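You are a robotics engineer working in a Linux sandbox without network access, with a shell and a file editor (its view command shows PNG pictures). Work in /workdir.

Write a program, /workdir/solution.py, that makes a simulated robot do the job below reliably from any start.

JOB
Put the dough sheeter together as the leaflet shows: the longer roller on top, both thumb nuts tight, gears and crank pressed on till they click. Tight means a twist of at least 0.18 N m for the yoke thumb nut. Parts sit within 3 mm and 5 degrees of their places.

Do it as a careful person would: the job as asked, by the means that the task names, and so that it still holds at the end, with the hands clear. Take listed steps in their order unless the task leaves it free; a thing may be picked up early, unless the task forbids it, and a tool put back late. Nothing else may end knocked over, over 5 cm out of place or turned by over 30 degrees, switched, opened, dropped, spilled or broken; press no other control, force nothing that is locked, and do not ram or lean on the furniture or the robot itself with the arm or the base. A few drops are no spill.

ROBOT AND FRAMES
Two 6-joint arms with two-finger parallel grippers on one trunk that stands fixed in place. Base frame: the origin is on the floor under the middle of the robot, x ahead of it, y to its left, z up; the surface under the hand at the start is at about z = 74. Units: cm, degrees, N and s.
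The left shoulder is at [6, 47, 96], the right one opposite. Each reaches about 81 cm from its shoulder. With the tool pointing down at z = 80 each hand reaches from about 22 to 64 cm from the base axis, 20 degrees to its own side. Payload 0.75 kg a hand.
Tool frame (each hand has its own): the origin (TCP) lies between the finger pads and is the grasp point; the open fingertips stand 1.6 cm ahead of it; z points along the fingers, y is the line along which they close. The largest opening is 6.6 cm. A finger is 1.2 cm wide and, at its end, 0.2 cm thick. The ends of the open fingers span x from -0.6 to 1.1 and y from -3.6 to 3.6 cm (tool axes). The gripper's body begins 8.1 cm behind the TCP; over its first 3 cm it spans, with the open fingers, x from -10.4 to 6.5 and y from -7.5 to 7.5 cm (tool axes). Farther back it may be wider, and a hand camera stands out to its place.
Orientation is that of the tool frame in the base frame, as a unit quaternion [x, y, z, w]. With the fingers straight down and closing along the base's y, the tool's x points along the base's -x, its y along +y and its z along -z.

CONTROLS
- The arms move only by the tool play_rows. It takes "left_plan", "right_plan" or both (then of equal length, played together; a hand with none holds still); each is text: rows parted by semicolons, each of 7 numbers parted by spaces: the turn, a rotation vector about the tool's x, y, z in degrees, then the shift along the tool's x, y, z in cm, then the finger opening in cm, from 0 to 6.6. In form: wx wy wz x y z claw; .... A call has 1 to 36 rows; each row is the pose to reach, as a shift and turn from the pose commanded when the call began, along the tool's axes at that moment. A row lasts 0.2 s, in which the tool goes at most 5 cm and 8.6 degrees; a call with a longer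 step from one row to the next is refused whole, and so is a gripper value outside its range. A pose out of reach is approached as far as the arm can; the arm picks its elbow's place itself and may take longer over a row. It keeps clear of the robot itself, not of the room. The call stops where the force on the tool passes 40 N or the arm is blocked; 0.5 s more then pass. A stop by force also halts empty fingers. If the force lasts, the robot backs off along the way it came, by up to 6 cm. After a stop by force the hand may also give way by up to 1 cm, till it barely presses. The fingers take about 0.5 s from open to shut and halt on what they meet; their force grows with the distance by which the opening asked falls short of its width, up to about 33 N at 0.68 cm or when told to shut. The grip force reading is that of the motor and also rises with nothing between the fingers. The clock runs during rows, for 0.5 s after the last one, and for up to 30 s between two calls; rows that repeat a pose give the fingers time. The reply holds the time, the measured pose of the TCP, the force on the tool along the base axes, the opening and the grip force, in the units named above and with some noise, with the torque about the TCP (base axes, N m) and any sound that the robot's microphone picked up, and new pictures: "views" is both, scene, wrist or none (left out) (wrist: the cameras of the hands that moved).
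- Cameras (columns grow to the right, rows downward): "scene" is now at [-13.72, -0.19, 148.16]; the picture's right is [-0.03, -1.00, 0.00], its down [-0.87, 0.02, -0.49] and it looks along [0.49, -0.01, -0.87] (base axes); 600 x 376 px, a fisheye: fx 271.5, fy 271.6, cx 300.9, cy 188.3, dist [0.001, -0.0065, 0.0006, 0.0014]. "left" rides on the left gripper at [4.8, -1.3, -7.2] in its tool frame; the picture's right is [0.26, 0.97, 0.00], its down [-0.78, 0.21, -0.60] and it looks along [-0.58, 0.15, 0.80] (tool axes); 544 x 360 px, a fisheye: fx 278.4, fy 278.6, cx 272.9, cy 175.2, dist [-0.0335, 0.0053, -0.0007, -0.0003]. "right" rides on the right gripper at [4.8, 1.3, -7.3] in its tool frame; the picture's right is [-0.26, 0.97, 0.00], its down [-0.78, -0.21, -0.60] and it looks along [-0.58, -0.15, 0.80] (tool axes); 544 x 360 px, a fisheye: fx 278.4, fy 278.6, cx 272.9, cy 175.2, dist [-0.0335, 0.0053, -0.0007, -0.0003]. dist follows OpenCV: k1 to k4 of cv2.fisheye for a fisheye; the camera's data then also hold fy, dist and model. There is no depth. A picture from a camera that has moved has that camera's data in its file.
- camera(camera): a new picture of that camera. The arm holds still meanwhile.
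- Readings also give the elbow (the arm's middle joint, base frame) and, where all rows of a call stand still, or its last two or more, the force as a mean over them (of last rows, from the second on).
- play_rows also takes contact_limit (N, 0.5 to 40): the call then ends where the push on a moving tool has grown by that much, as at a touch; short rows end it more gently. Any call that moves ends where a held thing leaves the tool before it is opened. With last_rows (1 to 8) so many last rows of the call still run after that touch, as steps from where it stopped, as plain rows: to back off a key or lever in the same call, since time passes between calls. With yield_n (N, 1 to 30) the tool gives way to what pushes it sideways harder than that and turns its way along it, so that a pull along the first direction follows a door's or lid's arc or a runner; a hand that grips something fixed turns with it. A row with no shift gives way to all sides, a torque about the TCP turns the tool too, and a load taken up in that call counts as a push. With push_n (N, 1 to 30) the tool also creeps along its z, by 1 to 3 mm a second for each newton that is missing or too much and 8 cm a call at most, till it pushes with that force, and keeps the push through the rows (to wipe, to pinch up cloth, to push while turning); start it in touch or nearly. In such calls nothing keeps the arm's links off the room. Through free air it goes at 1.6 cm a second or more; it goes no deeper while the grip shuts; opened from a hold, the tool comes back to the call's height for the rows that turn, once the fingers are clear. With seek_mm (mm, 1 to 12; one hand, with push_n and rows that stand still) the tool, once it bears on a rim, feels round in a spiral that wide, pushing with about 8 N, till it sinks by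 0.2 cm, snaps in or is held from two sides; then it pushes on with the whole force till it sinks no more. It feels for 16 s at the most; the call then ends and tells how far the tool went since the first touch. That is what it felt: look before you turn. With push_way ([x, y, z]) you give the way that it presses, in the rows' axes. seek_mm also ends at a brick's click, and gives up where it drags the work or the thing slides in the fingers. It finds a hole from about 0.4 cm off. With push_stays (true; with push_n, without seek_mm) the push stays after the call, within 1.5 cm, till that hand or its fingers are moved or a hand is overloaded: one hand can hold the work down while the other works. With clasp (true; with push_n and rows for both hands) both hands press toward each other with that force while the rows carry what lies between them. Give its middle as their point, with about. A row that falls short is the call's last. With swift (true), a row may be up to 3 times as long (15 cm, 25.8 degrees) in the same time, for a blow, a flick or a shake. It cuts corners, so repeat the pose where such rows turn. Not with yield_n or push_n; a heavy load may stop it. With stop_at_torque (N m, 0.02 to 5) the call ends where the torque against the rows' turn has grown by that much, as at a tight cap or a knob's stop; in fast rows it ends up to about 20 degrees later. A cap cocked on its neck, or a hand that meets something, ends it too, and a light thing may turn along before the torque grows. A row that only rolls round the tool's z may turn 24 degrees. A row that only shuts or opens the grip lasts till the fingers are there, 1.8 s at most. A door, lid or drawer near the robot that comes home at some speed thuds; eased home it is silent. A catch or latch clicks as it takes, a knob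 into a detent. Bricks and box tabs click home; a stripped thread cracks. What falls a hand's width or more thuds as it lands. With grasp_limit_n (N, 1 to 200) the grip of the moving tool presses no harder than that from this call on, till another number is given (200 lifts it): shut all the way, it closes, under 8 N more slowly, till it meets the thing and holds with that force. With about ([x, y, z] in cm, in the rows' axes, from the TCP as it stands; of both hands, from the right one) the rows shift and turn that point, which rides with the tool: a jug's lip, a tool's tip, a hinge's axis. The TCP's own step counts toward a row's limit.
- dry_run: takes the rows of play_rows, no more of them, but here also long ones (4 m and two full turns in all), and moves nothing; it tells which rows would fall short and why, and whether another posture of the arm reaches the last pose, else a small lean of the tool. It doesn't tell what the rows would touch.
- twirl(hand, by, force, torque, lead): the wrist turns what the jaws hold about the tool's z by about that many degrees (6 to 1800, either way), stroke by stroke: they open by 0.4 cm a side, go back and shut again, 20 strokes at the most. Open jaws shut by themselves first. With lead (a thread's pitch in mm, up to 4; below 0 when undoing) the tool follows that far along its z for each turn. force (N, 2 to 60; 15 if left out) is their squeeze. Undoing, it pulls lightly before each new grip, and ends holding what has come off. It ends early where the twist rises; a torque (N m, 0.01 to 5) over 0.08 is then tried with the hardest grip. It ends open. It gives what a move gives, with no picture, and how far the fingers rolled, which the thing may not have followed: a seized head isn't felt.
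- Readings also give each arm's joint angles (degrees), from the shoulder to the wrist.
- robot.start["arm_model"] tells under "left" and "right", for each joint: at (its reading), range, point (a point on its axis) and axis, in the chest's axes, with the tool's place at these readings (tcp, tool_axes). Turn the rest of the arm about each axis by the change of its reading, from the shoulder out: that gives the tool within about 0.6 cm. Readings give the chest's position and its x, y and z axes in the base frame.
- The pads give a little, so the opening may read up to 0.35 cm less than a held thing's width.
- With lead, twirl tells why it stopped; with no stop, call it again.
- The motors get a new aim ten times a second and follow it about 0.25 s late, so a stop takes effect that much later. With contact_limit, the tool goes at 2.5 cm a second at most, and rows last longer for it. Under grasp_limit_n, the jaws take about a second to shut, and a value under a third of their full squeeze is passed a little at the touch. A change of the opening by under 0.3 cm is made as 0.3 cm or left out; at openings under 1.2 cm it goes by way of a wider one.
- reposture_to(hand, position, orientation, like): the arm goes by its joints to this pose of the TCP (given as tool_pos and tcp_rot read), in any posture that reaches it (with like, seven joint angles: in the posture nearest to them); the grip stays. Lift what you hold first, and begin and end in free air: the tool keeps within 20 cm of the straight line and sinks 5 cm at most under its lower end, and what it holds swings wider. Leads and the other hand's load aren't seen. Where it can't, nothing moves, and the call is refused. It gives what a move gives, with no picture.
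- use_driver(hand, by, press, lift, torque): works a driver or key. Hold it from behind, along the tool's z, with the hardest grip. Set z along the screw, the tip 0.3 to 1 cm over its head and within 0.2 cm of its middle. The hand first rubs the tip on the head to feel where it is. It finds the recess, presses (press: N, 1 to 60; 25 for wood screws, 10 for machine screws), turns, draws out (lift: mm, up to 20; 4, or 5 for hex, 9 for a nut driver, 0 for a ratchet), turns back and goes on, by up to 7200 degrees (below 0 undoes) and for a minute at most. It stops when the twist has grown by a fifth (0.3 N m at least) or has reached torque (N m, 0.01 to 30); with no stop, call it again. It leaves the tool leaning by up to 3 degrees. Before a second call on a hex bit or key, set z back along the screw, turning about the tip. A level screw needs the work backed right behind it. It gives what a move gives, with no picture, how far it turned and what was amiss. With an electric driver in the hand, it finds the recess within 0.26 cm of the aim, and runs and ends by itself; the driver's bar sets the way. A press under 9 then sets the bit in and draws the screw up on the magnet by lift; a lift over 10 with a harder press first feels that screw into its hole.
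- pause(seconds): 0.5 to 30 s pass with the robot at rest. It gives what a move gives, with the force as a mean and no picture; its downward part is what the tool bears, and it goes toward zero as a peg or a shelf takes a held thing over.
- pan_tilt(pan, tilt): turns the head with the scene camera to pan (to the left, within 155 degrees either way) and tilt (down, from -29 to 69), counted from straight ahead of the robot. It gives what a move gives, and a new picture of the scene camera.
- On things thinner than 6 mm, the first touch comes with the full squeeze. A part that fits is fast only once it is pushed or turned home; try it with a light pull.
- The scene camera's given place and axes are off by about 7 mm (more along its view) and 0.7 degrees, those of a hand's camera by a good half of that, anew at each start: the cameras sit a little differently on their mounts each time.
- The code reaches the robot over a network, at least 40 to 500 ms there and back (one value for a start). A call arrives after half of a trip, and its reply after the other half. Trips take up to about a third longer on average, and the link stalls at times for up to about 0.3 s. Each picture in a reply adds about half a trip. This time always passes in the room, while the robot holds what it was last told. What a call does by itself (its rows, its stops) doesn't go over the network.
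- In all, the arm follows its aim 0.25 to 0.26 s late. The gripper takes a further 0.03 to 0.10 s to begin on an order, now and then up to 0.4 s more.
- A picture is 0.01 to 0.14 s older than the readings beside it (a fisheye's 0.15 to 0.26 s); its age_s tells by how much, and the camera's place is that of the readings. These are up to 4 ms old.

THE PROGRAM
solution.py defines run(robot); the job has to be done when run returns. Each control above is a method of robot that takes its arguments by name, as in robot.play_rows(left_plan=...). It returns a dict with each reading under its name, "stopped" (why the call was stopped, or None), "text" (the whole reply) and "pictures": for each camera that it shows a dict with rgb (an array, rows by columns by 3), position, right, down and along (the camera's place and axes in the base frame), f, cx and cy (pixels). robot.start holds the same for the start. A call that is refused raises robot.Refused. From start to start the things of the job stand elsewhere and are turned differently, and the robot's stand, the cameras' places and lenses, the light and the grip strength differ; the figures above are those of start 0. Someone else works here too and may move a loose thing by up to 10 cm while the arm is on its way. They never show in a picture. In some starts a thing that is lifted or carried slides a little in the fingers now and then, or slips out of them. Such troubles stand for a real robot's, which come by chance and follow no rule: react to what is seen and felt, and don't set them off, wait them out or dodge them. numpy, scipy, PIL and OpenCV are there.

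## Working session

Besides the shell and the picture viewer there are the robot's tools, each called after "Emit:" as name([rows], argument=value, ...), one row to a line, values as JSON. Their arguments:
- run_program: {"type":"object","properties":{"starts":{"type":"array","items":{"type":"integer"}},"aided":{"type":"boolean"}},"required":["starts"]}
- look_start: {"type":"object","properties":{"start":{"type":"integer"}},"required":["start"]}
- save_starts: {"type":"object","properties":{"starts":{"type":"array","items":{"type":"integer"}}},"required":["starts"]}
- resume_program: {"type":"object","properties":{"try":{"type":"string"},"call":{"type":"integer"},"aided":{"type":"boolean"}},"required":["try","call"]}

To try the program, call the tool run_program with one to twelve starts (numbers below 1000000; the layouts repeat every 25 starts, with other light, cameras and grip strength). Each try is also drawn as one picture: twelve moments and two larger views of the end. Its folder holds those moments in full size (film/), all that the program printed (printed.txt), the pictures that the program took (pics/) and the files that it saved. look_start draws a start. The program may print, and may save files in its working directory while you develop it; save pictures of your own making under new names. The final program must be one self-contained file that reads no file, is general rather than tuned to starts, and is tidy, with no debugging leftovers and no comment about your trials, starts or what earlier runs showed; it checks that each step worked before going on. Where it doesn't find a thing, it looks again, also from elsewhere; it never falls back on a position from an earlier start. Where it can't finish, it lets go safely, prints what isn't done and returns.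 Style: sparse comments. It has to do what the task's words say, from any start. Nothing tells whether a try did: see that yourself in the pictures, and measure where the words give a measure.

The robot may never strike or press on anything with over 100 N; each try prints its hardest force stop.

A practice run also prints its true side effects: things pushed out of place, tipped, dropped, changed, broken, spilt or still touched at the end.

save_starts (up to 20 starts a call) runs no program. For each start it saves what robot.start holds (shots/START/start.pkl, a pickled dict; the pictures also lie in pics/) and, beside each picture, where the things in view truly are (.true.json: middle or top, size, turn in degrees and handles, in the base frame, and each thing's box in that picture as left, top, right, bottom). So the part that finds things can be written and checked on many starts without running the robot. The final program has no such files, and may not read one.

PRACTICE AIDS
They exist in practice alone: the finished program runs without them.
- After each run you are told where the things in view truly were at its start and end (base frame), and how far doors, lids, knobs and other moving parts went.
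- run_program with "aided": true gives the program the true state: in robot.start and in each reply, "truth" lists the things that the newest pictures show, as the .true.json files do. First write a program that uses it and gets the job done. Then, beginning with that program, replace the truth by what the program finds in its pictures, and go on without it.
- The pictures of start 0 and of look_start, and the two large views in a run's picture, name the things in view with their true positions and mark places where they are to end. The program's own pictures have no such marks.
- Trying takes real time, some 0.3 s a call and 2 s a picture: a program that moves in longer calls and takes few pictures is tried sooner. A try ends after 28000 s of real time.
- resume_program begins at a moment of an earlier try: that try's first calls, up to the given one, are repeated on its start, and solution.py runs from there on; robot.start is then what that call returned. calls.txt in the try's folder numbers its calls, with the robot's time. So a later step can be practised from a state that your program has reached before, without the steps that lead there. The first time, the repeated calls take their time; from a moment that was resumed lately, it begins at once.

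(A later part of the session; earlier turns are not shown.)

```bash
cd /workdir; cat src/0*.py src/10_space.py src/20_shapes.py src/30_sight.py
```

```text
"""Assembles the dough sheeter with two arms.

Units are cm and degrees. Poses are 4x4 matrices; most helpers also take stacks of them.
"""
import copy
import functools
import itertools
import re
from dataclasses import dataclass, field

import cv2
import numpy as np
from scipy.optimize import least_squares
from scipy.spatial import ConvexHull
from scipy.spatial.transform import Rotation


class Setback(Exception):
    """A step did not work; it may be tried again."""


# ---------------------------------------------------------------- poses

X, Y, Z = np.eye(3)
EYE = np.eye(4)
norm = np.linalg.norm


def unit(v):
    return v / (norm(v, axis=-1, keepdims=True) + 1e-12)


def rigid(axes, place=(0, 0, 0)):
    axes, place = np.asarray(axes, float), np.asarray(place, float)
    T = np.zeros(np.broadcast_shapes(axes.shape[:-2], place.shape[:-1]) + (4, 4))
    T[..., :3, :3], T[..., :3, 3], T[..., 3, 3] = axes, place, 1
    return T


def shift(place):
    return rigid(np.eye(3), place)


def spin(axis, degrees):
    angle = np.radians(np.asarray(degrees, float))[..., None, None]
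    K = np.array([[0, -axis[2], axis[1]], [axis[2], 0, -axis[0]], [-axis[1], axis[0], 0]])
    return rigid(np.eye(3) + np.sin(angle) * K + (1 - np.cos(angle)) * (K @ K))


def inverse(T):
    axes = np.swapaxes(T[..., :3, :3], -1, -2)
    return rigid(axes, -(axes @ T[..., :3, 3:])[..., 0])


def carry(T, points):
    points = np.asarray(points, float)
    if points.ndim == 1:
        return T[..., :3, :3] @ points + T[..., :3, 3]
    return points @ np.swapaxes(T[..., :3, :3], -1, -2) + T[..., None, :3, 3]


def twist(d):
    """Pose from a shift and a rotation vector."""
    d = np.asarray(d, float)
    axes = Rotation.from_rotvec(d[..., 3:].reshape(-1, 3), degrees=True).as_matrix()
    return rigid(axes.reshape(d.shape[:-1] + (3, 3)), d[..., :3])


def untwist(T):
    turn = Rotation.from_matrix(T[..., :3, :3].reshape(-1, 3, 3)).as_rotvec(degrees=True)
    return np.concatenate([T[..., :3, 3], turn.reshape(T.shape[:-2] + (3,))], -1)


def wrapped(degrees, period=360):
    return (degrees + period / 2) % period - period / 2


def angle_between(a, b):
    return np.degrees(np.arccos(np.clip((unit(a) * unit(b)).sum(-1), -1, 1)))


def lattice(*axes):
    return np.stack(np.meshgrid(*axes, indexing='ij'), -1).reshape(-1, len(axes))


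def glide(start, end, step=0.5):
    """Poses on the straight way from start to end, both included."""
    d = untwist(inverse(start) @ end)
    n = int(max(norm(d[:3]) / step, norm(d[3:]) / (4 * step))) + 2
    return start @ twist(np.linspace(0, 1, n)[:, None] * d)


# ---------------------------------------------------------------- kinematics

UPPER_ARM = np.array([5.955, 0, 30])
FOREARM, HAND = 30.0, 19.97
LOWEST = np.array([-100, -75, 24, -165, 10, -170])
HIGHEST = np.array([130, 71, 160, 165, 123, 170])


@dataclass
class Chain:
    side: int
    base: np.ndarray

    def links(self, q):
        """Frames of the six joints and of the tool."""
        q = np.asarray(q, float)
        s = self.side
        waist = self.base @ spin(Z, s * q[..., 0])
        upper = waist @ spin(Y, q[..., 1])
        elbow = upper @ shift(UPPER_ARM) @ spin(Y, q[..., 2])
        roll = elbow @ shift(FOREARM * Z) @ spin(Z, s * q[..., 3])
        pitch = roll @ spin(Y, q[..., 4])
        turn = pitch @ spin(Z, s * q[..., 5])
        return waist, upper, elbow, roll, pitch, turn, turn @ shift(HAND * Z)

    def tool(self, q):
        return self.links(q)[-1]

    def joints(self, T):
        """Joint angles for tool poses; the elbow is straight where they are out of reach."""
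        T = inverse(self.base) @ T
        d = carry(T, -HAND * Z)
        upper, lead = norm(UPPER_ARM), np.arctan2(UPPER_ARM[0], UPPER_ARM[2])
        cos = np.clip(((d * d).sum(-1) - upper ** 2 - FOREARM ** 2) / (2 * upper * FOREARM), -1, 1)
        bend = np.arccos(cos)
        lean = (np.arctan2(np.hypot(d[..., 0], d[..., 1]), d[..., 2])
                - np.arctan2(FOREARM * np.sin(bend), upper + FOREARM * cos))
        waist, q2, q3 = np.degrees([np.arctan2(d[..., 1], d[..., 0]), lean - lead, bend + lead])
        M = inverse(spin(Z, waist) @ spin(Y, q2 + q3)) @ T
        roll, pitch, turn = np.degrees([np.arctan2(M[..., 1, 2], M[..., 0, 2]),
                                        np.arccos(np.clip(M[..., 2, 2], -1, 1)),
                                        np.arctan2(M[..., 2, 1], -M[..., 2, 0])])
        return np.stack([self.side * waist, q2, q3, self.side * roll, pitch, self.side * turn], -1)

    def jacobian(self, q):
        """Shift and turn of the tool, along the base axes, for a degree of each joint."""
        *frames, tool = self.links(q)
        axes = np.array([f[:3, :3] @ a for f, a in
                         zip(frames, (self.side * Z, Y, Y, self.side * Z, Y, self.side * Z))])
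        levers = tool[:3, 3] - np.array([f[:3, 3] for f in frames])
        return np.c_[np.radians(np.cross(axes, levers)), axes].T

    def weight_torques(self, q, load=0.0):
        """Torque of the arm's weight, and of a load in kg, on each joint (N m)."""
        *frames, tool = self.links(q)
        masses = ((0.8, carry(frames[1], 0.65 * UPPER_ARM), 2), (0.7, carry(frames[2], 16.5 * Z), 3),
                  (0.9, carry(tool, -0.7 * X - 10.5 * Z), 6), (load, tool[..., :3, 3], 6))
        torques = np.zeros(np.shape(q))
        for j, axis in enumerate((self.side * Z, Y, Y, self.side * Z, Y, self.side * Z)):
            about = frames[j][..., :3, :3] @ axis
            for mass, at, last in masses:
                if j < last:
                    lever = (at - frames[j][..., :3, 3]) / 100
                    torques[..., j] += (np.cross(lever, -9.81 * mass * Z) * about).sum(-1)
        return torques


def slack(q):
    """Degrees left to the nearest joint limit."""
    return np.minimum(q - LOWEST, HIGHEST - q).min(-1)


def travel(a, b):
    """Rough time of a joint move, in seconds."""
    return (np.abs(a - b) / [25, 25, 30, 40, 40, 50]).max(-1) + (np.abs(a - b) / 300).sum(-1)


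# ---------------------------------------------------------------- shapes

AXIS_ORDER = {0: [2, 0, 1], 1: [0, 2, 1], 2: [0, 1, 2]}


def block(xs, ys, zs):
    return lattice(xs, ys, zs).astype(float)


def prism(outline, ends, axis=2):
    return np.array([[u, v, w] for w in ends for u, v in outline], float)[:, AXIS_ORDER[axis]]


def circle(radius, at=(0, 0), n=24):
    t = np.arange(n) * 2 * np.pi / n
    radius = radius * (2 / (1 + np.cos(np.pi / n)) if n > 8 else 1)
    return np.c_[at[0] + radius * np.cos(t), at[1] + radius * np.sin(t)]


def drum(radii, ends, at=(0, 0), axis=2, n=24):
    return np.vstack([prism(circle(r, at, n), [w], axis)
                      for r, w in zip(np.broadcast_to(radii, len(ends)), ends)])


def hole(radius, level, at=(0, 0), facing=1):
    return drum(radius, [level], at, n=16), facing * Z


class Shape:
    """A union of convex solids, with sample points along its edges and drawn marks."""

    def __init__(self, solids, marks=(), step=0.2, edgeless=()):
        self.solids, self.step = solids, step
        planes, samples = [], []

        def sample(a, b, left, right, mark):
            n = max(1, round(norm(b - a) / step))
            samples.extend(np.r_[a + (b - a) * t, unit(b - a), left, right, mark, norm(b - a) / n]
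                           for t in (np.arange(n) + 0.5) / n)

        for k, corners in enumerate(solids):
            hull = ConvexHull(corners)
            faces = hull.equations
            planes.append(faces[np.unique(faces.round(3) + 0.0, axis=0, return_index=True)[1]])
            for i, neighbours in enumerate(() if k in edgeless else hull.neighbors):
                for j in neighbours:
                    if j > i and faces[i, :3] @ faces[j, :3] < 0.9995:
                        a, b = corners[np.intersect1d(hull.simplices[i], hull.simplices[j])]
                        sample(a, b, faces[i, :3], faces[j, :3], False)
        for outline, normal in marks:
            for a, b in zip(outline, np.roll(outline, -1, 0)):
                sample(a, b, normal, normal, True)
        self.planes = np.vstack(planes).astype(np.float32)
        self.first = np.cumsum([0] + [len(p) for p in planes[:-1]])
        corners = np.vstack(solids)
        self.centre = (corners.min(0) + corners.max(0)) / 2
        self.radius = norm(corners - self.centre, axis=1).max()

        samples = np.array(samples)
        points, along, left, right, (mark, length) = *np.split(samples[:, :12], 4, 1), samples[:, 12:].T
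        out = unit(left + right)
        buried = sum(self.holds(points + 0.02 * (np.cos(t) * out + np.sin(t) * np.cross(along, out))).astype(int)
                     for t in (np.arange(12) + 0.3) * np.pi / 6)
        rounded = ((left * right).sum(1) > 0.85) & (mark == 0)
        keep = (mark > 0) | np.where(rounded, buried <= 6, (buried != 6) & (buried < 11))
        self.points, self.along, self.left, self.right, self.rounded, self.length = (
            a[keep] for a in (points, along, left, right, rounded, length))

    def depths(self, points):
        return np.asarray(points, np.float32) @ self.planes[:, :3].T + self.planes[:, 3]

    def holds(self, points):
        return (np.maximum.reduceat(self.depths(points), self.first, axis=1) < 0).any(1)

    def hides(self, eye, points, grow=-0.01):
        """Whether the shape, grown a little, lies between the eye and each point."""
        sight, to = points - eye, self.centre - eye
        t = np.clip(sight @ to / (sight * sight).sum(1), 0, 1)
        near = np.flatnonzero(norm(t[:, None] * sight - to, axis=1) < self.radius + 2 * abs(grow))
        hidden = np.zeros(len(points), bool)
        a = self.depths(eye[None]) - np.float32(grow)
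        for some in np.array_split(near, len(near) // 1500 + 1) if len(near) else ():
            b = self.depths(points[some]) - np.float32(grow)
            t = a / np.where(np.abs(a - b) < 1e-7, 1e-7, a - b)
            enter = np.maximum.reduceat(np.where(a > 0, np.where(b > 0, 2, t), 0), self.first, axis=1)
            leave = np.minimum.reduceat(np.where((b > 0) & (a <= 0), t, 1), self.first, axis=1)
            hidden[some] = (enter < leave).any(1)
        return hidden

    def visible(self, eye):
        sight = eye - self.points
        left, right = (sight * self.left).sum(1) > 0, (sight * self.right).sum(1) > 0
        i = np.flatnonzero(np.where(self.rounded, left != right, left | right))
        return i[~self.hides(eye, self.points[i])]


# The frame's axes: x to its rear, y to its left, origin on the table under its middle.
CHEEK, STUD, POST_TOP, STUD_TOP = 7.4, 2.7, 14.8, 17.0
SLOT_FLOOR, LOWER_AXIS, UPPER_AXIS = 6.2, 7.6, 11.3
SIDES = (1, -1)


def frame_shape():
    solids = [block((-5.96, 5.96), (-9.96, 9.96), (0, 1.15)), block((-3.96, -3.22), (-6.63, 6.63), (1.15, 4.3)),
              prism([(3.2, 8.9), (10, 10.6), (10, 10.52), (3.2, 8.82)], (-6.6, 6.6), axis=1)]
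    for s in SIDES:
        ys = (s * 6.63, s * 8.18)
        solids += [block((-3.98, 3.98), ys, (1.15, 6.18))]
        solids += [block((t * 1.27, t * 3.98), ys, (6.18, 14.78)) for t in SIDES]
        solids += [drum((0.28, 0.28, 0.2), (14.78, 16.85, STUD_TOP), (-STUD, s * CHEEK), n=12),
                   drum(0.28, (14.78, 15.8), (STUD, s * CHEEK), n=12)]
        solids += [drum(0.62, (1.15, 1.7), (t * 5, s * 9), n=6) for t in SIDES]
    label = np.array([[-3.99, y, z] for y, z in ((-5.05, 1.6), (5.05, 1.6), (5.05, 3.9), (-5.05, 3.9))])
    return Shape(solids, [(label, -X)], step=0.4)


def bearing_shape(height, top, bottom):
    solids = []
    for s in SIDES:
        solids += [block((-1.15, 1.15), (s * 0.65, s * 1.2), (0, height))]
        solids += [block((t * 0.87, t * 1.15), (s * 1.2, s * 1.8), (0, height)) for t in SIDES]
    t = np.linspace(0, np.pi, 8)
    y, d = 0.65 * np.cos(t), 0.65 * np.sin(t)
    solids += [prism([(y[k], z) for k in (i, i + 1) for z in (bottom * d[k], height - top * d[k])],
                     (-1.15, 1.15), axis=0) for i in range(7)]
    return Shape(solids)


def yoke_shape():
    outline = [(s * x, t * y) for s in SIDES for t in SIDES for x, y in ((0.9, 3.6), (0.5, 4))]
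    return Shape([prism(outline, (0, 1))], [hole(0.36, z, (0, s * STUD), f) for s in SIDES for z, f in ((1, 1), (0, -1))])


def nut_shape():
    return Shape([drum(1.26, (0, 1.2))], [hole(0.3, 1.2), hole(0.3, 0, facing=-1)])


def gear_shape():
    tooth = prism([(x, s * y) for s in SIDES for x, y in ((1.2, 0.26), (1.75, 0.26), (2.17, 0.1))], (0, 0.95))
    return Shape([drum(1.03, (0.95, 2.2)), drum(1.45, (0, 0.95), n=20)] + [carry(spin(Z, 36 * k), tooth) for k in range(10)],
                 [hole(0.4, 2.2), hole(0.4, 0, facing=-1)])


BARREL, JOURNAL = 6.2, 8.75


def roller_shape(end):
    return Shape([drum(1.8, (-BARREL, BARREL)), drum(0.6, (BARREL, JOURNAL), n=16), drum(0.6, (-JOURNAL, -BARREL), n=16),
                  drum(0.39, (JOURNAL, end), n=16)], step=0.25)


def rest_shape():
    rails = [block((s * x - 0.35, s * x + 0.35), (-4.5, 4.5), (0.8, 1.5)) for s in SIDES for x in (2.1, 5.7)]
    return Shape([block((-7, 7), (-4.95, 4.95), (0, 0.8))] + rails, step=0.4)


def crank_shape():
    return Shape([drum(1.06, (0, 1.4)), block((0.7, 6.88), (-0.75, 0.75), (0, 0.5)),
                  drum((0.68, 0.94, 0.94, 0.66), (0.5, 1.5, 5.35, 6), (6, 0))], [hole(0.41, 1.4), hole(0.41, 0, facing=-1)])


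TIP = np.array([0.34, 0, 1.6])


def finger_solids(opening, side):
    """In tool axes. The inner face leans, so that the opening is the gap between the tips."""
    blade = [(x, y, z) for xs, thick, z in (((-0.17, 0.85), 0.16, 1.6), ((-1.85, 1.72), 1.7, -2.9),
                                            ((-2.69, 2.15), 1.9, -5.1)) for x in xs for y in (0, thick)]
    solids = [np.array(blade), drum(0.9, (0, 1.9), (1.86, -5.02), axis=1), block((-1.8, 1.9), (0, 1.9), (-8, -5))]
    return [np.c_[s[:, 0], side * (opening / 2 + 0.198 - 0.107 * s[:, 2] + s[:, 1]), s[:, 2]] for s in solids]


def fingers_shape(opening):
    screws = [(drum(0.075, [s * (opening / 2 + 0.85)], (-0.05 + 1.22 * k, -6.25), axis=1, n=8), -s * Y)
              for s in SIDES for k in (-1, 0, 1)]
    return Shape(finger_solids(opening, 1) + finger_solids(opening, -1), screws, step=0.15, edgeless=(2, 5))


# ---------------------------------------------------------------- pictures and edges

class View:
    """A fisheye picture, its camera's pose and the shapes that stand in front of it."""

    def __init__(self, picture, pose=None, screens=()):
        self.rgb = picture['rgb']
        self.size = np.array(self.rgb.shape[1::-1])
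        self.focal, self.middle = np.array([picture['f'], picture['fy']]), np.array([picture['cx'], picture['cy']])
        self.dist = picture['dist']
        given = rigid(np.column_stack([picture[k] for k in ('right', 'down', 'along')]), picture['position'])
        self.pose = twist(untwist(given)) if pose is None else pose
        self.screens = list(screens)
        self.cache = {}

    def copy(self, pose, rgb):
        other = copy.copy(self)
        other.pose, other.rgb, other.screens, other.cache = pose, rgb, [], {}
        return other

    @property
    def eye(self):
        return self.pose[:3, 3]

    def stretch(self, angle):
        return 1 + angle ** 2 * np.polyval(self.dist[::-1], angle ** 2)

    def pixels(self, points):
        p = (points - self.eye) @ self.pose[:3, :3]
        off = np.hypot(p[..., 0], p[..., 1]) + 1e-9
        angle = np.arctan2(off, p[..., 2])
        return self.middle + self.focal * p[..., :2] * (angle * self.stretch(np.minimum(angle, 1.3)) / off)[..., None]

    def rays(self, pixels):
        p = (np.asarray(pixels, float) - self.middle) / self.focal
        angle = off = norm(p, axis=-1, keepdims=True) + 1e-9
        for _ in range(5):
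            angle = off / self.stretch(angle)
        return np.concatenate([p * np.sin(angle) / off, np.cos(angle)], -1) @ self.pose[:3, :3].T

    def on_level(self, pixels, z):
        rays = self.rays(pixels)
        return self.eye + rays * (z - self.eye[2]) / np.minimum(rays[..., 2:], -1e-3)

    def inside(self, pixels, border=3):
        return (((pixels > border) & (pixels < self.size - 1 - border)).all(-1)
                & (norm(pixels - self.middle, axis=-1) < self.focal[0] - border))

    def lookup(self, image, pixels):
        u, v = np.moveaxis(np.clip(np.round(pixels), 0, self.size - 1).astype(int), -1, 0)
        return image[v, u]

    def hidden(self, points, others=(), grow=0.06):
        hidden = np.zeros(len(points), bool)
        for shape, T in self.screens + list(others):
            back = inverse(T)
            hidden[~hidden] = shape.hides(carry(back, self.eye), carry(back, points[~hidden]), grow)
        return hidden

    def gradients(self):
        if 'gradients' not in self.cache:
            tone = 255 * (self.rgb.astype(np.float32) / 255) ** 0.75
            tone = cv2.GaussianBlur(tone, (0, 0), 0.8)
            self.cache['gradients'] = [cv2.Sobel(tone, -1, *order, scale=1 / 8) for order in ((1, 0), (0, 1))]
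        return self.cache['gradients']

    def edge_maps(self, spread):
        """How much of an edge there is near each pixel, for twelve directions of its normal."""
        if spread not in self.cache:
            gx, gy = self.gradients()
            xx, yy, xy = (gx * gx).sum(2), (gy * gy).sum(2), (gx * gy).sum(2)
            maps = []
            for t in np.arange(12) * np.pi / 12:
                c, s = float(np.cos(t)), float(np.sin(t))
                aligned = (c * c * xx + s * s * yy + 2 * c * s * xy) / (xx + yy + 1e-6)
                edge = cv2.dilate((xx + yy) / (xx + yy + 15) * cv2.pow(aligned, 8), np.ones((spread, spread)))
                maps.append((255 * cv2.GaussianBlur(edge, (0, 0), 0.4 * spread)).astype(np.uint8))
            self.cache[spread] = np.array(maps)
        return self.cache[spread]

    def edges(self, shape, T, others=()):
        """The shape's edge samples in view: points, pixels, normals, pixels per cm of shift, weights."""
        i = shape.visible(carry(inverse(T), self.eye))
        points = carry(T, shape.points[i])
        shown = self.inside(self.pixels(points))
        shown[shown] = ~self.hidden(points[shown], others)
        i, points = i[shown], points[shown]
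        pixels = self.pixels(points)
        rate = np.stack([self.pixels(points + 1e-3 * axis) - pixels for axis in np.eye(3)], 2) * 1e3
        along = np.einsum('nij,nj->ni', rate, shape.along[i] @ T[:3, :3].T)
        normals = unit(along[:, ::-1] * [1, -1])
        weights = np.minimum(1, norm(along, axis=1) * shape.length[i] / 3)
        return points, pixels, normals, np.einsum('ni,nij->nj', normals, rate), weights

    def edges_across(self, pixels, normals, reach):
        """Offsets and strengths of the four best edges along each normal."""
        steps = np.arange(-reach - 1, reach + 1.1, 0.5)
        tangents = normals[:, ::-1] * [1, -1]
        across = along = 0
        for aside in (-1.2, 0, 1.2):
            at = ((pixels + aside * tangents)[:, None] + steps[:, None] * normals[:, None]).astype(np.float32)
            gx, gy = (cv2.remap(g, at, None, cv2.INTER_CUBIC) / 3 for g in self.gradients())
            across = across + gx * normals[:, 0, None, None] + gy * normals[:, 1, None, None]
            along = along + gx * tangents[:, 0, None, None] + gy * tangents[:, 1, None, None]
        across, along = (across ** 2).sum(2), (along ** 2).sum(2)
        size = np.sqrt(across)
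        a, b, c = size[:, :-2], size[:, 1:-1], size[:, 2:]
        strength = across / (across + 8) * (across / (across + along + 1e-6)) ** 3
        strength = np.where((b > a) & (b >= c), strength[:, 1:-1], 0)
        offsets = steps[1:-1] + 0.25 * np.clip((a - c) / (a - 2 * b + c - 1e-9), -1, 1)
        best = np.argsort(-strength * np.exp(-0.5 * (offsets / reach) ** 2), axis=1)[:, :4]
        return np.take_along_axis(offsets, best, 1), np.take_along_axis(strength, best, 1)


@dataclass
class Fit:
    pose: np.ndarray
    information: np.ndarray
    quality: float
    support: float


def fit_edges(views, shape, T, spread, about=None, others=(), reaches=(5, 3, 2)):
    """Moves the shape onto the pictures' edges; spread is its leeway along and round the axes of about."""
    about = T @ shift(shape.centre) if about is None else about
    local, spread = inverse(about) @ T, np.maximum(spread, 1e-3)
    moved = np.zeros(6)
    for reach in reaches:
        found = []
        for view in views:
            points, pixels, normals, rate, weights = view.edges(shape, about @ twist(moved) @ local, others)
            if len(points):
                rate = rate @ about[:3, :3]
                levers = carry(inverse(about), points) - moved[:3]
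                found.append((np.c_[rate, np.radians(np.cross(levers, rate))], weights,
                              *view.edges_across(pixels, normals, reach + 1)))
        if not found:
            return Fit(T, np.zeros((6, 6)), 0, 0)
        A, weights, offsets, strengths = map(np.concatenate, zip(*found))

        def pull(step, width):
            share = strengths * np.exp(-0.5 * ((offsets - (A @ step)[:, None]) / width) ** 2)
            total = share.sum(1)
            return (share * offsets).sum(1) / (total + 1e-9), weights * total / (total + 0.25)

        step = np.zeros(6)
        for width in np.geomspace(0.6 * reach, max(0.7, 0.25 * reach), 8):
            wanted, trust = pull(step, width)
            weighted = A.T * (0.3 * trust / width ** 2)
            information = weighted @ A
            step = np.linalg.solve(information + np.diag(spread ** -2), weighted @ wanted - moved / spread ** 2)
        moved = untwist(shift(moved[:3]) @ twist(step) @ twist(np.r_[0, 0, 0, moved[3:]]))
    support = pull(step, 1.0)[1].sum()
    return Fit(about @ twist(moved) @ local, information, support / (weights.sum() + 1), support)


def rank_moves(view, shape, T, moves, others=(), spread=5, keep=3):
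    """The few of many small moves that lay the shape best on the picture's edges, all unlike."""
    points, _, normals, _, weights = view.edges(shape, T, others)
    some = np.flatnonzero(weights > 0.3)
    some = some[::max(1, len(some) // 200)]
    if not len(some):
        return [T]
    way = np.round(np.arctan2(normals[some, 1], normals[some, 0]) / np.pi * 12).astype(int) % 12
    scores = []
    for batch in np.array_split(moves, len(moves) // 500 + 1):
        u, v = np.clip(view.pixels(carry(batch, points[some])).round(), 0, view.size - 1).astype(int).T
        scores.append(view.edge_maps(spread)[way[:, None], v, u].mean(0))
    scores = np.concatenate(scores)
    marks = view.pixels(carry(moves, points[some[::max(1, len(some) // 10)]]))
    best = []
    for _ in range(keep):
        i = scores.argmax()
        best.append(moves[i] @ T)
        scores[norm(marks - marks[i], axis=2).mean(1) < 1.5 * spread] = -1
    return bestcat: 'src/0*.py': No such file or directory
```

```bash
cd /workdir; cat src/40_arm.py src/50_room.py src/55_calib.py
```

```text
# ---------------------------------------------------------------- the arms

OPEN = 6.6
PARKED = np.array([-5, -35, 122, 0, 80, 0.0])
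# How far the joints give to weight (degrees per N m) and to friction (degrees, and more per N m).
SAG = np.array([0, 0.135, 0.15, 0.5, 0.3, 0])
STICK = np.array([0.13, 0.35, 0.25, 0.17, 0.2, 0.25])
STICK_LOADED = np.array([0, 0.05, 0.06, 0, 0, 0])
SCATTER = np.array([0.05, 0.12, 0.15, 0.12, 0.12, 0.15])


class Stopped(Setback):
    pass


class Arm:
    """One arm. Its readings are off by constant joint offsets, which the calibration finds."""

    def __init__(self, robot, hand, side):
        self.robot, self.hand, self.side = robot, hand, side
        self.nominal = Chain(side, shift(robot.start['chest position']) @ shift([6, -47 * side, 0]))
        self.chain = self.nominal
        self.offsets = np.zeros(6)
        axes = [[-0.2562 * side, 0.9666, 0], [-0.776, -0.2057 * side, -0.5962], [-0.5762, -0.1528 * side, 0.8029]]
        self.design_mount = self.mount = twist(untwist(rigid(np.transpose(axes), [4.84, 1.27 * side, -7.26])))
        self.opening, self.load = OPEN, 0.0
        self.learned = np.zeros((2, 6))
        self.finger_shapes = {}
        self.note(robot.start)
        self.aim = None

    def note(self, reply):
        """Takes in a reply; the joint angles are sharpened with the other rounded readings."""
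        self.reply = reply
        q = np.delete(np.array(self.reading('joint angles'), float), 2)
        tool = self.nominal.tool(q)
        turn = Rotation.from_quat(self.reading('tcp_rot')) * Rotation.from_matrix(tool[:3, :3]).inv()
        miss = np.r_[self.reading('tool_pos') - tool[:3, 3], turn.as_rotvec(degrees=True)]
        noise = np.repeat([0.012, 0.05], 3)
        A = self.nominal.jacobian(q) / noise[:, None]
        self.read = q + np.linalg.solve(A.T @ A + np.eye(6) / 0.035 ** 2, A.T @ (miss / noise))

    def reading(self, name):
        return np.array(self.reply[f'{self.hand}_{name}'])

    @property
    def q(self):
        return self.read + self.offsets

    @property
    def tool(self):
        return self.chain.tool(self.q)

    @property
    def width(self):
        return float(self.reading('width'))

    def fingers(self):
        gap = round(self.width, 2)
        if gap not in self.finger_shapes:
            self.finger_shapes = {gap: fingers_shape(gap)}
        return self.finger_shapes[gap]

    def look(self):
        picture = self.robot.camera(camera=self.hand)['pictures'][self.hand]
        return View(picture, self.tool @ self.mount, [(self.fingers(), self.tool)])

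    def lead(self, q, way):
        """How far the aim has to run ahead of joints that move one way (+1 or -1)."""
        torques = self.chain.weight_torques(q, self.load)
        return (way * (STICK + STICK_LOADED * np.abs(torques)) - SAG * torques
                + np.where(way > 0, self.learned[1], self.learned[0]))

    def resume(self):
        """Gives the arm a known aim, where it stands. It has to be in free air."""
        aim = self.read - SAG * self.chain.weight_torques(self.q, self.load)
        T = self.nominal.tool(aim)
        self.note(self.robot.reposture_to(
            hand=self.hand, position=T[:3, 3].tolist(), like=np.insert(aim, 2, 0).tolist(),
            orientation=Rotation.from_matrix(T[:3, :3]).as_quat().tolist()))
        self.aim = aim

    def send(self, steps, **options):
        """Plays poses relative to the present aim."""
        rows = ';'.join(' '.join(f'{v:.4f}' for v in (*d[3:], *d[:3], self.opening)) for d in untwist(steps))
        self.note(self.robot.play_rows(**{f'{self.hand}_plan': rows}, **options))
        return self.reply['stopped']

    def play(self, aims, **options):
        """Plays aims for the joints, with more rows between those that lie too far apart."""
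        aims = np.vstack([self.aim, aims])
        T = self.nominal.tool(aims)
        d = untwist(inverse(T[:-1]) @ T[1:])
        rolls = np.abs(d[:, :5]).max(1) < 1e-6
        parts = np.maximum(norm(d[:, :3], axis=1) / 4.7, norm(d[:, 3:], axis=1) / np.where(rolls, 23, 8.2))
        rows = np.vstack([np.linspace(a, b, int(n) + 2)[1:] for a, b, n in zip(aims, aims[1:], parts)])
        for batch in np.array_split(rows, -(-len(rows) // 36)):
            stopped = self.send(inverse(self.nominal.tool(self.aim)) @ self.nominal.tool(batch), **options)
            self.aim = self.read.copy() if stopped else batch[-1]
            if stopped:
                raise Stopped(f'the {self.hand} arm stopped: {stopped}')

    def follow(self, path, pace=3.5, rest=0, extra=0.0, **options):
        """Follows joint angles at pace (cm a row), with the aim led by what weight and friction take."""
        path = np.vstack([self.q, path])
        T = self.chain.tool(path)
        d = untwist(inverse(T[:-1]) @ T[1:])
        cost = np.max([norm(d[:, :3], axis=1), norm(d[:, 3:], axis=1) / 2.1, np.abs(np.diff(path, axis=0)).max(1) / 3], 0)
        clock = np.r_[0, np.cumsum(cost / pace + 1e-9)]
        rows = int(clock[-1] + min(clock[-1], 1.5)) + 1
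        speed = np.minimum(1, (np.minimum(np.arange(rows), np.arange(rows)[::-1]) + 1) / 2.5)
        times = np.r_[0, np.cumsum(speed)] / speed.sum() * clock[-1]
        path = np.column_stack([np.interp(times, clock, angles) for angles in path.T])
        leads = self.lead(path, 1), self.lead(path, -1)
        lead, anchor, way, aims = self.aim - self.read, path[0], np.zeros(6), []
        for k in range(1, len(path)):
            moves = np.abs(path[k] - anchor) > 0.03
            way = np.where(moves, np.sign(path[k] - anchor), way)
            anchor = np.where(moves, path[k], anchor)
            wanted = np.where(moves, np.where(way > 0, leads[0][k], leads[1][k]) + extra, lead)
            if k == 1 and np.abs(wanted - lead).max() > 0.5:
                aims.append(path[0] - self.offsets + lead + 0.75 * (wanted - lead))
            lead = wanted
            aims.append(anchor - self.offsets + lead)
        self.play(aims + aims[-1:] * rest, **options)
        return way

    def learn(self, goal, way):
        miss = np.clip(goal - self.q, -0.5, 0.5)
        self.learned += 0.2 * miss * [way < 0, way > 0]

    def settle(self, goal, tolerance, axes=np.eye(3), point=TIP, tries=6):
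        """Nudges joints until a point of the tool is within tolerance (shift and turn, along axes) of its goal."""
        extra = np.zeros((2, 6))
        for _ in range(tries):
            tool = self.tool
            turn = untwist(goal @ inverse(tool))[3:]
            miss = np.r_[(carry(goal, point) - carry(tool, point)) @ axes, turn @ axes] / tolerance
            if np.abs(miss).max() < 1:
                return True
            J = self.chain.jacobian(self.q)
            J = np.r_[axes.T @ (J[:3] + np.radians(np.cross(J[3:].T, tool[:3, :3] @ point)).T), axes.T @ J[3:]]
            J /= np.asarray(tolerance)[:, None]
            choices = []
            for used in lattice(*[[0, 1]] * 6)[1:]:
                A = J * used
                step = np.linalg.solve(A.T @ A + 0.3 * np.eye(6), A.T @ miss)
                step[np.abs(step) < 0.035] = 0
                noise = ((J * SCATTER * (step != 0)) ** 2).sum()
                choices.append((((J @ step - miss) ** 2).sum() + 0.3 * noise + 1e3 * (not step.any()), step))
            step = min(choices, key=lambda choice: choice[0])[1]
            wanted = self.q + step
            way = self.follow([wanted], extra=np.where(step > 0, extra[1], extra[0]))
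            extra += np.clip(wanted - self.q, -0.6, 0.6) * [way < 0, way > 0]
        return False

    def slide(self, goal, pace=1.5, **options):
        """Moves the tool straight to a pose."""
        path = self.chain.joints(glide(self.tool, goal))
        if slack(path).min() < -4 or np.abs(np.diff(np.vstack([self.q, path]), axis=0)).max() > 25:
            raise Setback(f'the {self.hand} arm cannot go straight there')
        return path[-1], self.follow(path, pace, **options)

    def grip(self, opening, force=200):
        self.opening = float(np.clip(opening, 0, OPEN))
        self.send(np.array([EYE]), grasp_limit_n=force)


# ---------------------------------------------------------------- keeping clear

TABLE = 74.0
CLUTTER = 4.6


@dataclass
class Bulk:
    """A box, or a cylinder along its z."""
    pose: np.ndarray
    half: np.ndarray
    round: bool = False

    def at(self, T):
        return Bulk(T @ self.pose, self.half, self.round)


def crate(xs, ys, zs):
    ends = np.array([xs, ys, zs], float)
    return Bulk(shift(ends.mean(1)), np.abs(ends[:, 1] - ends[:, 0]) / 2)


def rod(radius, a, b):
    a, b = np.asarray(a, float), np.asarray(b, float)
    along = unit(b - a)
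    across = unit(np.cross(along, X if abs(along[0]) < 0.9 else Y))
    return Bulk(rigid(np.column_stack([across, np.cross(along, across), along]), (a + b) / 2),
                np.array([radius, 1e3, norm(b - a) / 2]), True)


def frame_bulk():
    bulk = [crate((-6, 6), (-10, 10), (0, 1.7)), crate((-4, -3.2), (-6.6, 6.6), (0, 4.3)),
            crate((0, 7.05), (-6.6, 6.6), (-0.4, 0)).at(shift([3.2, 0, 8.9]) @ spin(Y, -14))]
    for s in SIDES:
        ys = (s * 6.6, s * 8.2)
        bulk += [crate((-4, 4), ys, (0, SLOT_FLOOR))] + [crate((t * 1.25, t * 4), ys, (0, POST_TOP)) for t in SIDES]
        bulk += [rod(0.3, (x, s * CHEEK, 14), (x, s * CHEEK, top)) for x, top in ((-STUD, STUD_TOP), (STUD, 15.8))]
    return bulk


def skin(corners, step):
    """Points on the faces of a solid, given by its corners as block() orders them."""
    c = np.reshape(corners, (2, 2, 2, 3))
    counts = [int(norm(np.diff(c, axis=k), axis=-1).max() / step) + 2 for k in range(3)]
    t = lattice(*[np.linspace(0, 1, n) for n in counts])
    t = t[((t == 0) | (t == 1)).any(1)]
    u, v, w = (np.c_[1 - t[:, k], t[:, k]] for k in range(3))
    return np.einsum('ni,nj,nk,ijkc->nc', u, v, w, c)


class Body:
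    """Small balls on the hand and on what it holds, in tool axes, grouped for a quick first test."""

    def __init__(self, opening, held=None):
        balls = [(skin(block(*size), 1.0), 0.45) for size in (
            ((-1.9, 1.9), (-7.5, 7.5), (-10.2, -7.4)), ((4.3, 6.4), (-2.1, 2.1), (-9, -7.3)),
            ((1.9, 4.3), (-1.3, 1.3), (-8.9, -8.2)), ((-10.6, -5.8), (-2.2, 2.2), (-14, -9)),
            ((-5.8, 2.4), (-2, 2), (-14, -10)), ((-3.3, 2.6), (-3.8, 3.8), (-17.5, -12.5)),
            ((-2.8, 2.9), (opening / 2 + 0.8, opening / 2 + 2.7), (-7.4, -4.2)),
            ((-2.8, 2.9), (-opening / 2 - 2.7, -opening / 2 - 0.8), (-7.4, -4.2)))]
        for side in SIDES:
            blade = finger_solids(opening, side)[0].reshape(3, 4, 3)
            for levels, step, radius in ((blade[:2], 0.4, 0.03), (blade[1:], 0.7, 0.2)):
                balls.append((skin(np.stack(levels, 1), step), radius))
        if held is not None:
            balls.append((held, 0.1))
        balls = np.vstack([np.c_[points, np.full(len(points), radius)] for points, radius in balls])
        groups = [balls]
        while len(groups) < 96:
            group = groups.pop(int(np.argmax([len(g) * np.ptp(g[:, :3], axis=0).max() for g in groups])))
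            order = group[:, np.ptp(group[:, :3], axis=0).argmax()].argsort()
            groups += np.array_split(group[order], 2)
        most = max(map(len, groups))
        self.balls = np.array([np.resize(g, (most, 4)) for g in groups])
        self.centres = self.balls[..., :3].mean(1)
        self.radii = (norm(self.balls[..., :3] - self.centres[:, None], axis=2) + self.balls[..., 3]).max(1)


@functools.lru_cache(maxsize=None)
def hand_body(opening):
    return Body(opening)


class Obstacles:
    def __init__(self, bulk):
        self.back = inverse(np.array([b.pose for b in bulk]))
        self.half = np.array([b.half for b in bulk])
        self.round = np.array([b.round for b in bulk])

    def distance(self, points, which):
        """From points (n, m, 3) to the n bulks named by which."""
        p = np.abs(carry(self.back[which], points))
        p[..., 0] = np.where(self.round[which, None], np.hypot(p[..., 0], p[..., 1]), p[..., 0])
        p -= self.half[which, None]
        return norm(np.maximum(p, 0), axis=-1) + np.minimum(p.max(-1), 0)

    def nearest(self, points):
        """From each point to the nearest bulk."""
        flat, every = points.reshape(1, -1, 3), np.arange(len(self.half))
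        chunks = np.array_split(flat, flat.shape[1] * len(every) // 200000 + 1, axis=1)
        return np.concatenate([self.distance(chunk, every).min(0) for chunk in chunks]).reshape(points.shape[:-1])

    def hand_gap(self, body, tools, enough):
        gaps = np.full(len(tools), float(enough))
        for first in range(0, len(tools), 32):
            T = tools[first:first + 32]
            every = np.arange(len(self.half))
            near = every[self.distance(carry(T, -6 * Z)[None], every).min(1) < 24 + enough]
            centres = carry(T, body.centres).reshape(1, -1, 3)
            rough = self.distance(centres, near).reshape(len(near), len(T), len(body.radii)) - body.radii
            sure = (rough + 2 * body.radii).min((0, 2), initial=enough)
            which, k, group = np.nonzero(rough < sure[:, None])
            balls = body.balls[group]
            fine = self.distance(carry(T[k], balls[..., :3]), near[which]) - balls[..., 3]
            np.minimum.at(gaps, first + k, fine.min(1))
        return gaps

    def gap(self, chain, body, q, enough=3.0):
        """The least distance of hand, wrist and forearm to anything, for each posture."""
        _, _, elbow, *_, tool = chain.links(np.reshape(q, (-1, 6)))
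        spine = carry(elbow, np.linspace(0, FOREARM, 9)[:, None] * Z)
        return np.minimum(self.nearest(spine).min(1) - 4.2, self.hand_gap(body, tool, enough))


def arm_bulk(arm):
    _, upper, elbow, wrist, *_, tool = arm.chain.links(arm.q)
    return [rod(5, upper[:3, 3], elbow[:3, 3]), rod(5, elbow[:3, 3], carry(wrist, np.zeros(3))),
            crate((-11, 7), (-8, 8), (-25, 3)).at(tool)]


def joint_line(a, b):
    return np.linspace(a, b, int((np.abs(b - a) / [1.5, 1.5, 2, 4, 4, 7]).max()) + 2)


def find_route(chain, body, obstacles, start, goal, margin, rng):
    """Joint angles from start to goal through free air, with the gap at each."""
    ends = obstacles.gap(chain, body, [start, goal], margin + 2)
    places = chain.tool([start, goal])[:, :3, 3]
    if ends[1] < 0:
        raise Setback('there is no room for the hand')

    def leg(a, b):
        path = joint_line(a, b)
        away = norm(chain.tool(path)[:, None, :3, 3] - places, axis=2)
        needed = np.minimum(margin, (ends - 0.15 + 0.25 * away).min(1))
        if (obstacles.gap(chain, body, path[::4], margin) < needed[::4]).any():
            return None
        gaps = obstacles.gap(chain, body, path, margin + 2)
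        return (path, gaps) if (gaps >= needed).all() else None

    nodes, legs = np.array([start, goal]), {}
    for wide in (0, 0.3, 0.6, 1, 1.5):
        if wide:
            share = np.clip(rng.uniform(-0.25, 1.25, (40, 1)), 0, 1)
            q = start + share * (goal - start)
            lift = wide * (rng.uniform(0, 25, (40, 1)) * Z + rng.normal(0, 5, (40, 3)))
            q = np.where(rng.random((40, 1)) < 0.5, chain.joints(shift(lift) @ chain.tool(q)),
                         q + wide * (rng.normal(0, 12, (40, 6)) - 20 * np.eye(6)[1]))
            q = q[slack(q) > 0]
            nodes = np.vstack([nodes, q[obstacles.gap(chain, body, q, margin) >= margin]]) if len(q) else nodes
        cost = travel(nodes[:, None], nodes[None]) + 0.3
        for (i, j), found in legs.items():
            cost[i, j] = np.inf if found is None else cost[i, j]
        for _ in range(40):
            ahead = cost[:, 1].copy()
            ahead[1] = 0
            for _ in range(3):
                ahead = np.minimum(ahead, (cost + ahead).min(1))
            if not np.isfinite(ahead[0]):
                break
            stops = [0]
            while stops[-1] != 1:
                stops.append(int((cost[stops[-1]] + ahead).argmin()))
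            for pair in zip(stops, stops[1:]):
                if pair not in legs:
                    legs[pair] = leg(*nodes[list(pair)])
                if legs[pair] is None:
                    cost[pair] = np.inf
                    break
            else:
                return [np.concatenate(part) for part in zip(*(legs[pair] for pair in zip(stops, stops[1:])))]
    raise Setback('there is no free way for the arm')


# ---------------------------------------------------------------- calibration

FRAME_MIDDLE = shift(9 * Z)


def whitener(information, floor):
    """Scales a pose error to unit spread, given a fit's information and the least spread to expect."""
    covariance = 2 * np.linalg.inv(information + 1e-2 * np.eye(6)) + np.diag(np.repeat(floor, 3) ** 2)
    return np.linalg.inv(np.linalg.cholesky(covariance))


class Calibration:
    """Finds the frame's place and each arm's joint offsets, camera mount and footing from the hand cameras."""

    ARM_SPREAD = np.r_[1.2, 0.6, 0.6, 3, 3, 4, 0.35, 0.35, 0.7, 0.3, 0.3, 0.3, 0.1, 0.1, 0.1, 0.25, 0.25, 0.01]

    def __init__(self, arms, frame):
        self.arms, self.first_guess, self.frame = arms, frame, frame
        self.spread = np.r_[1.5, 1.5, 0.1, 2.5, np.tile(self.ARM_SPREAD, 2)]
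        self.x = np.zeros(len(self.spread))
        self.sightings = {arm: [] for arm in arms}
        self.mounts = {}

    def frame_of(self, x):
        return self.first_guess @ shift(x[:3]) @ spin(Z, x[3])

    def arm_of(self, x, arm):
        offsets, mount, base = x[4:].reshape(2, 3, 6)[self.arms.index(arm)]
        return offsets, arm.design_mount @ twist(mount), Chain(arm.side, arm.nominal.base @ twist(base))

    def seen_from(self, x, arm, reads):
        offsets, mount, chain = self.arm_of(x, arm)
        return inverse(chain.tool(reads + offsets) @ mount) @ self.frame_of(x) @ FRAME_MIDDLE

    def misses(self, x, arm):
        if not self.sightings[arm]:
            return np.zeros((0, 6))
        reads, seen, weights = map(np.array, zip(*self.sightings[arm]))
        return np.einsum('nij,nj->ni', weights, untwist(inverse(seen) @ self.seen_from(x, arm, reads)))

    def residuals(self, x):
        parts = [x / self.spread] + [self.misses(x, arm).ravel() for arm in self.arms]
        for arm, (fingers, weight) in self.mounts.items():
            parts.append(weight @ untwist(inverse(fingers) @ inverse(self.arm_of(x, arm)[1])))
        return np.concatenate(parts)

    def solve(self):
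        for loss in ('soft_l1', 'cauchy'):
            found = least_squares(self.residuals, self.x, x_scale=self.spread, loss=loss, f_scale=3, max_nfev=25, ftol=1e-4)
            self.x = found.x
        self.information = found.jac.T @ found.jac
        self.frame = self.frame_of(self.x)
        for arm in self.arms:
            arm.offsets, arm.mount, arm.chain = self.arm_of(self.x, arm)

    def agreeing(self, arm):
        return int((norm(self.misses(self.x, arm), axis=1) < 6).sum())

    def see_fingers(self, arm, views):
        """In the mean of many pictures only the fingers stay sharp."""
        view = views[0].copy(arm.design_mount, np.mean([v.rgb for v in views], 0).astype(np.uint8))
        shape, steps = arm.fingers(), np.arange(-1.5, 1.51, 0.15)
        moves = shift(lattice(steps[3:-3], steps[3:-3], steps) @ arm.design_mount[:3, :3].T)
        fit = max((fit_edges([view], shape, T, np.repeat([0.3, 0.4], 3), T, reaches=(6, 4, 3, 2))
                   for T in rank_moves(view, shape, EYE, moves, spread=7)), key=lambda fit: fit.support)
        if fit.quality > 0.45:
            self.mounts[arm] = inverse(view.pose) @ fit.pose, whitener(fit.information, [0.015, 0.05])
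            arm.mount = inverse(self.mounts[arm][0])

    def see_frame(self, arm, read, view, shape, others=(), wide=False):
        guesses = [self.frame]
        if wide:
            turns = np.arange(-10, 10.1, 0.8)
            moves = view.pose @ twist(lattice([0], [0], [0], turns, turns, [-5, -2.5, 0, 2.5, 5])) @ inverse(view.pose)
            guesses = rank_moves(view, shape, self.frame, moves, others)
        fit = max((fit_edges([view], shape, T, np.repeat([1.5, 4] if wide else [0.2, 0.5], 3), T @ FRAME_MIDDLE, others,
                             (7, 5, 3, 2) if wide else (3, 2)) for T in guesses), key=lambda fit: fit.support)
        if fit.quality > 0.5 and fit.support > 80:
            self.sightings[arm].append((read, inverse(view.pose) @ fit.pose @ FRAME_MIDDLE,
                                        whitener(fit.information, [0.025, 0.07])))
        return fit

    def most_telling(self, arm, postures, count):
        """Picks postures whose pictures of the frame would fix the unknowns best, at little travel."""
        reads = postures - arm.offsets
        now = inverse(self.seen_from(self.x, arm, reads))
        A = np.stack([untwist(now @ self.seen_from(self.x + 1e-3 * step, arm, reads)) * 1e3
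                      for step in np.diag(self.spread)], -1) / np.repeat([0.05, 0.2], 3)[:, None]
        information, last, chosen = np.eye(len(self.x)), arm.q, []
        for _ in range(count):
            gain = np.linalg.slogdet(np.eye(6) + A @ np.linalg.inv(information) @ A.transpose(0, 2, 1))[1]
            i = (gain - 0.35 * travel(last, postures)).argmax()
            information, last = information + A[i].T @ A[i], postures[i]
            chosen.append(last)
        return min(itertools.permutations(chosen),
                   key=lambda order: travel(np.array((arm.q,) + order[:-1]), np.array(order)).sum())
```

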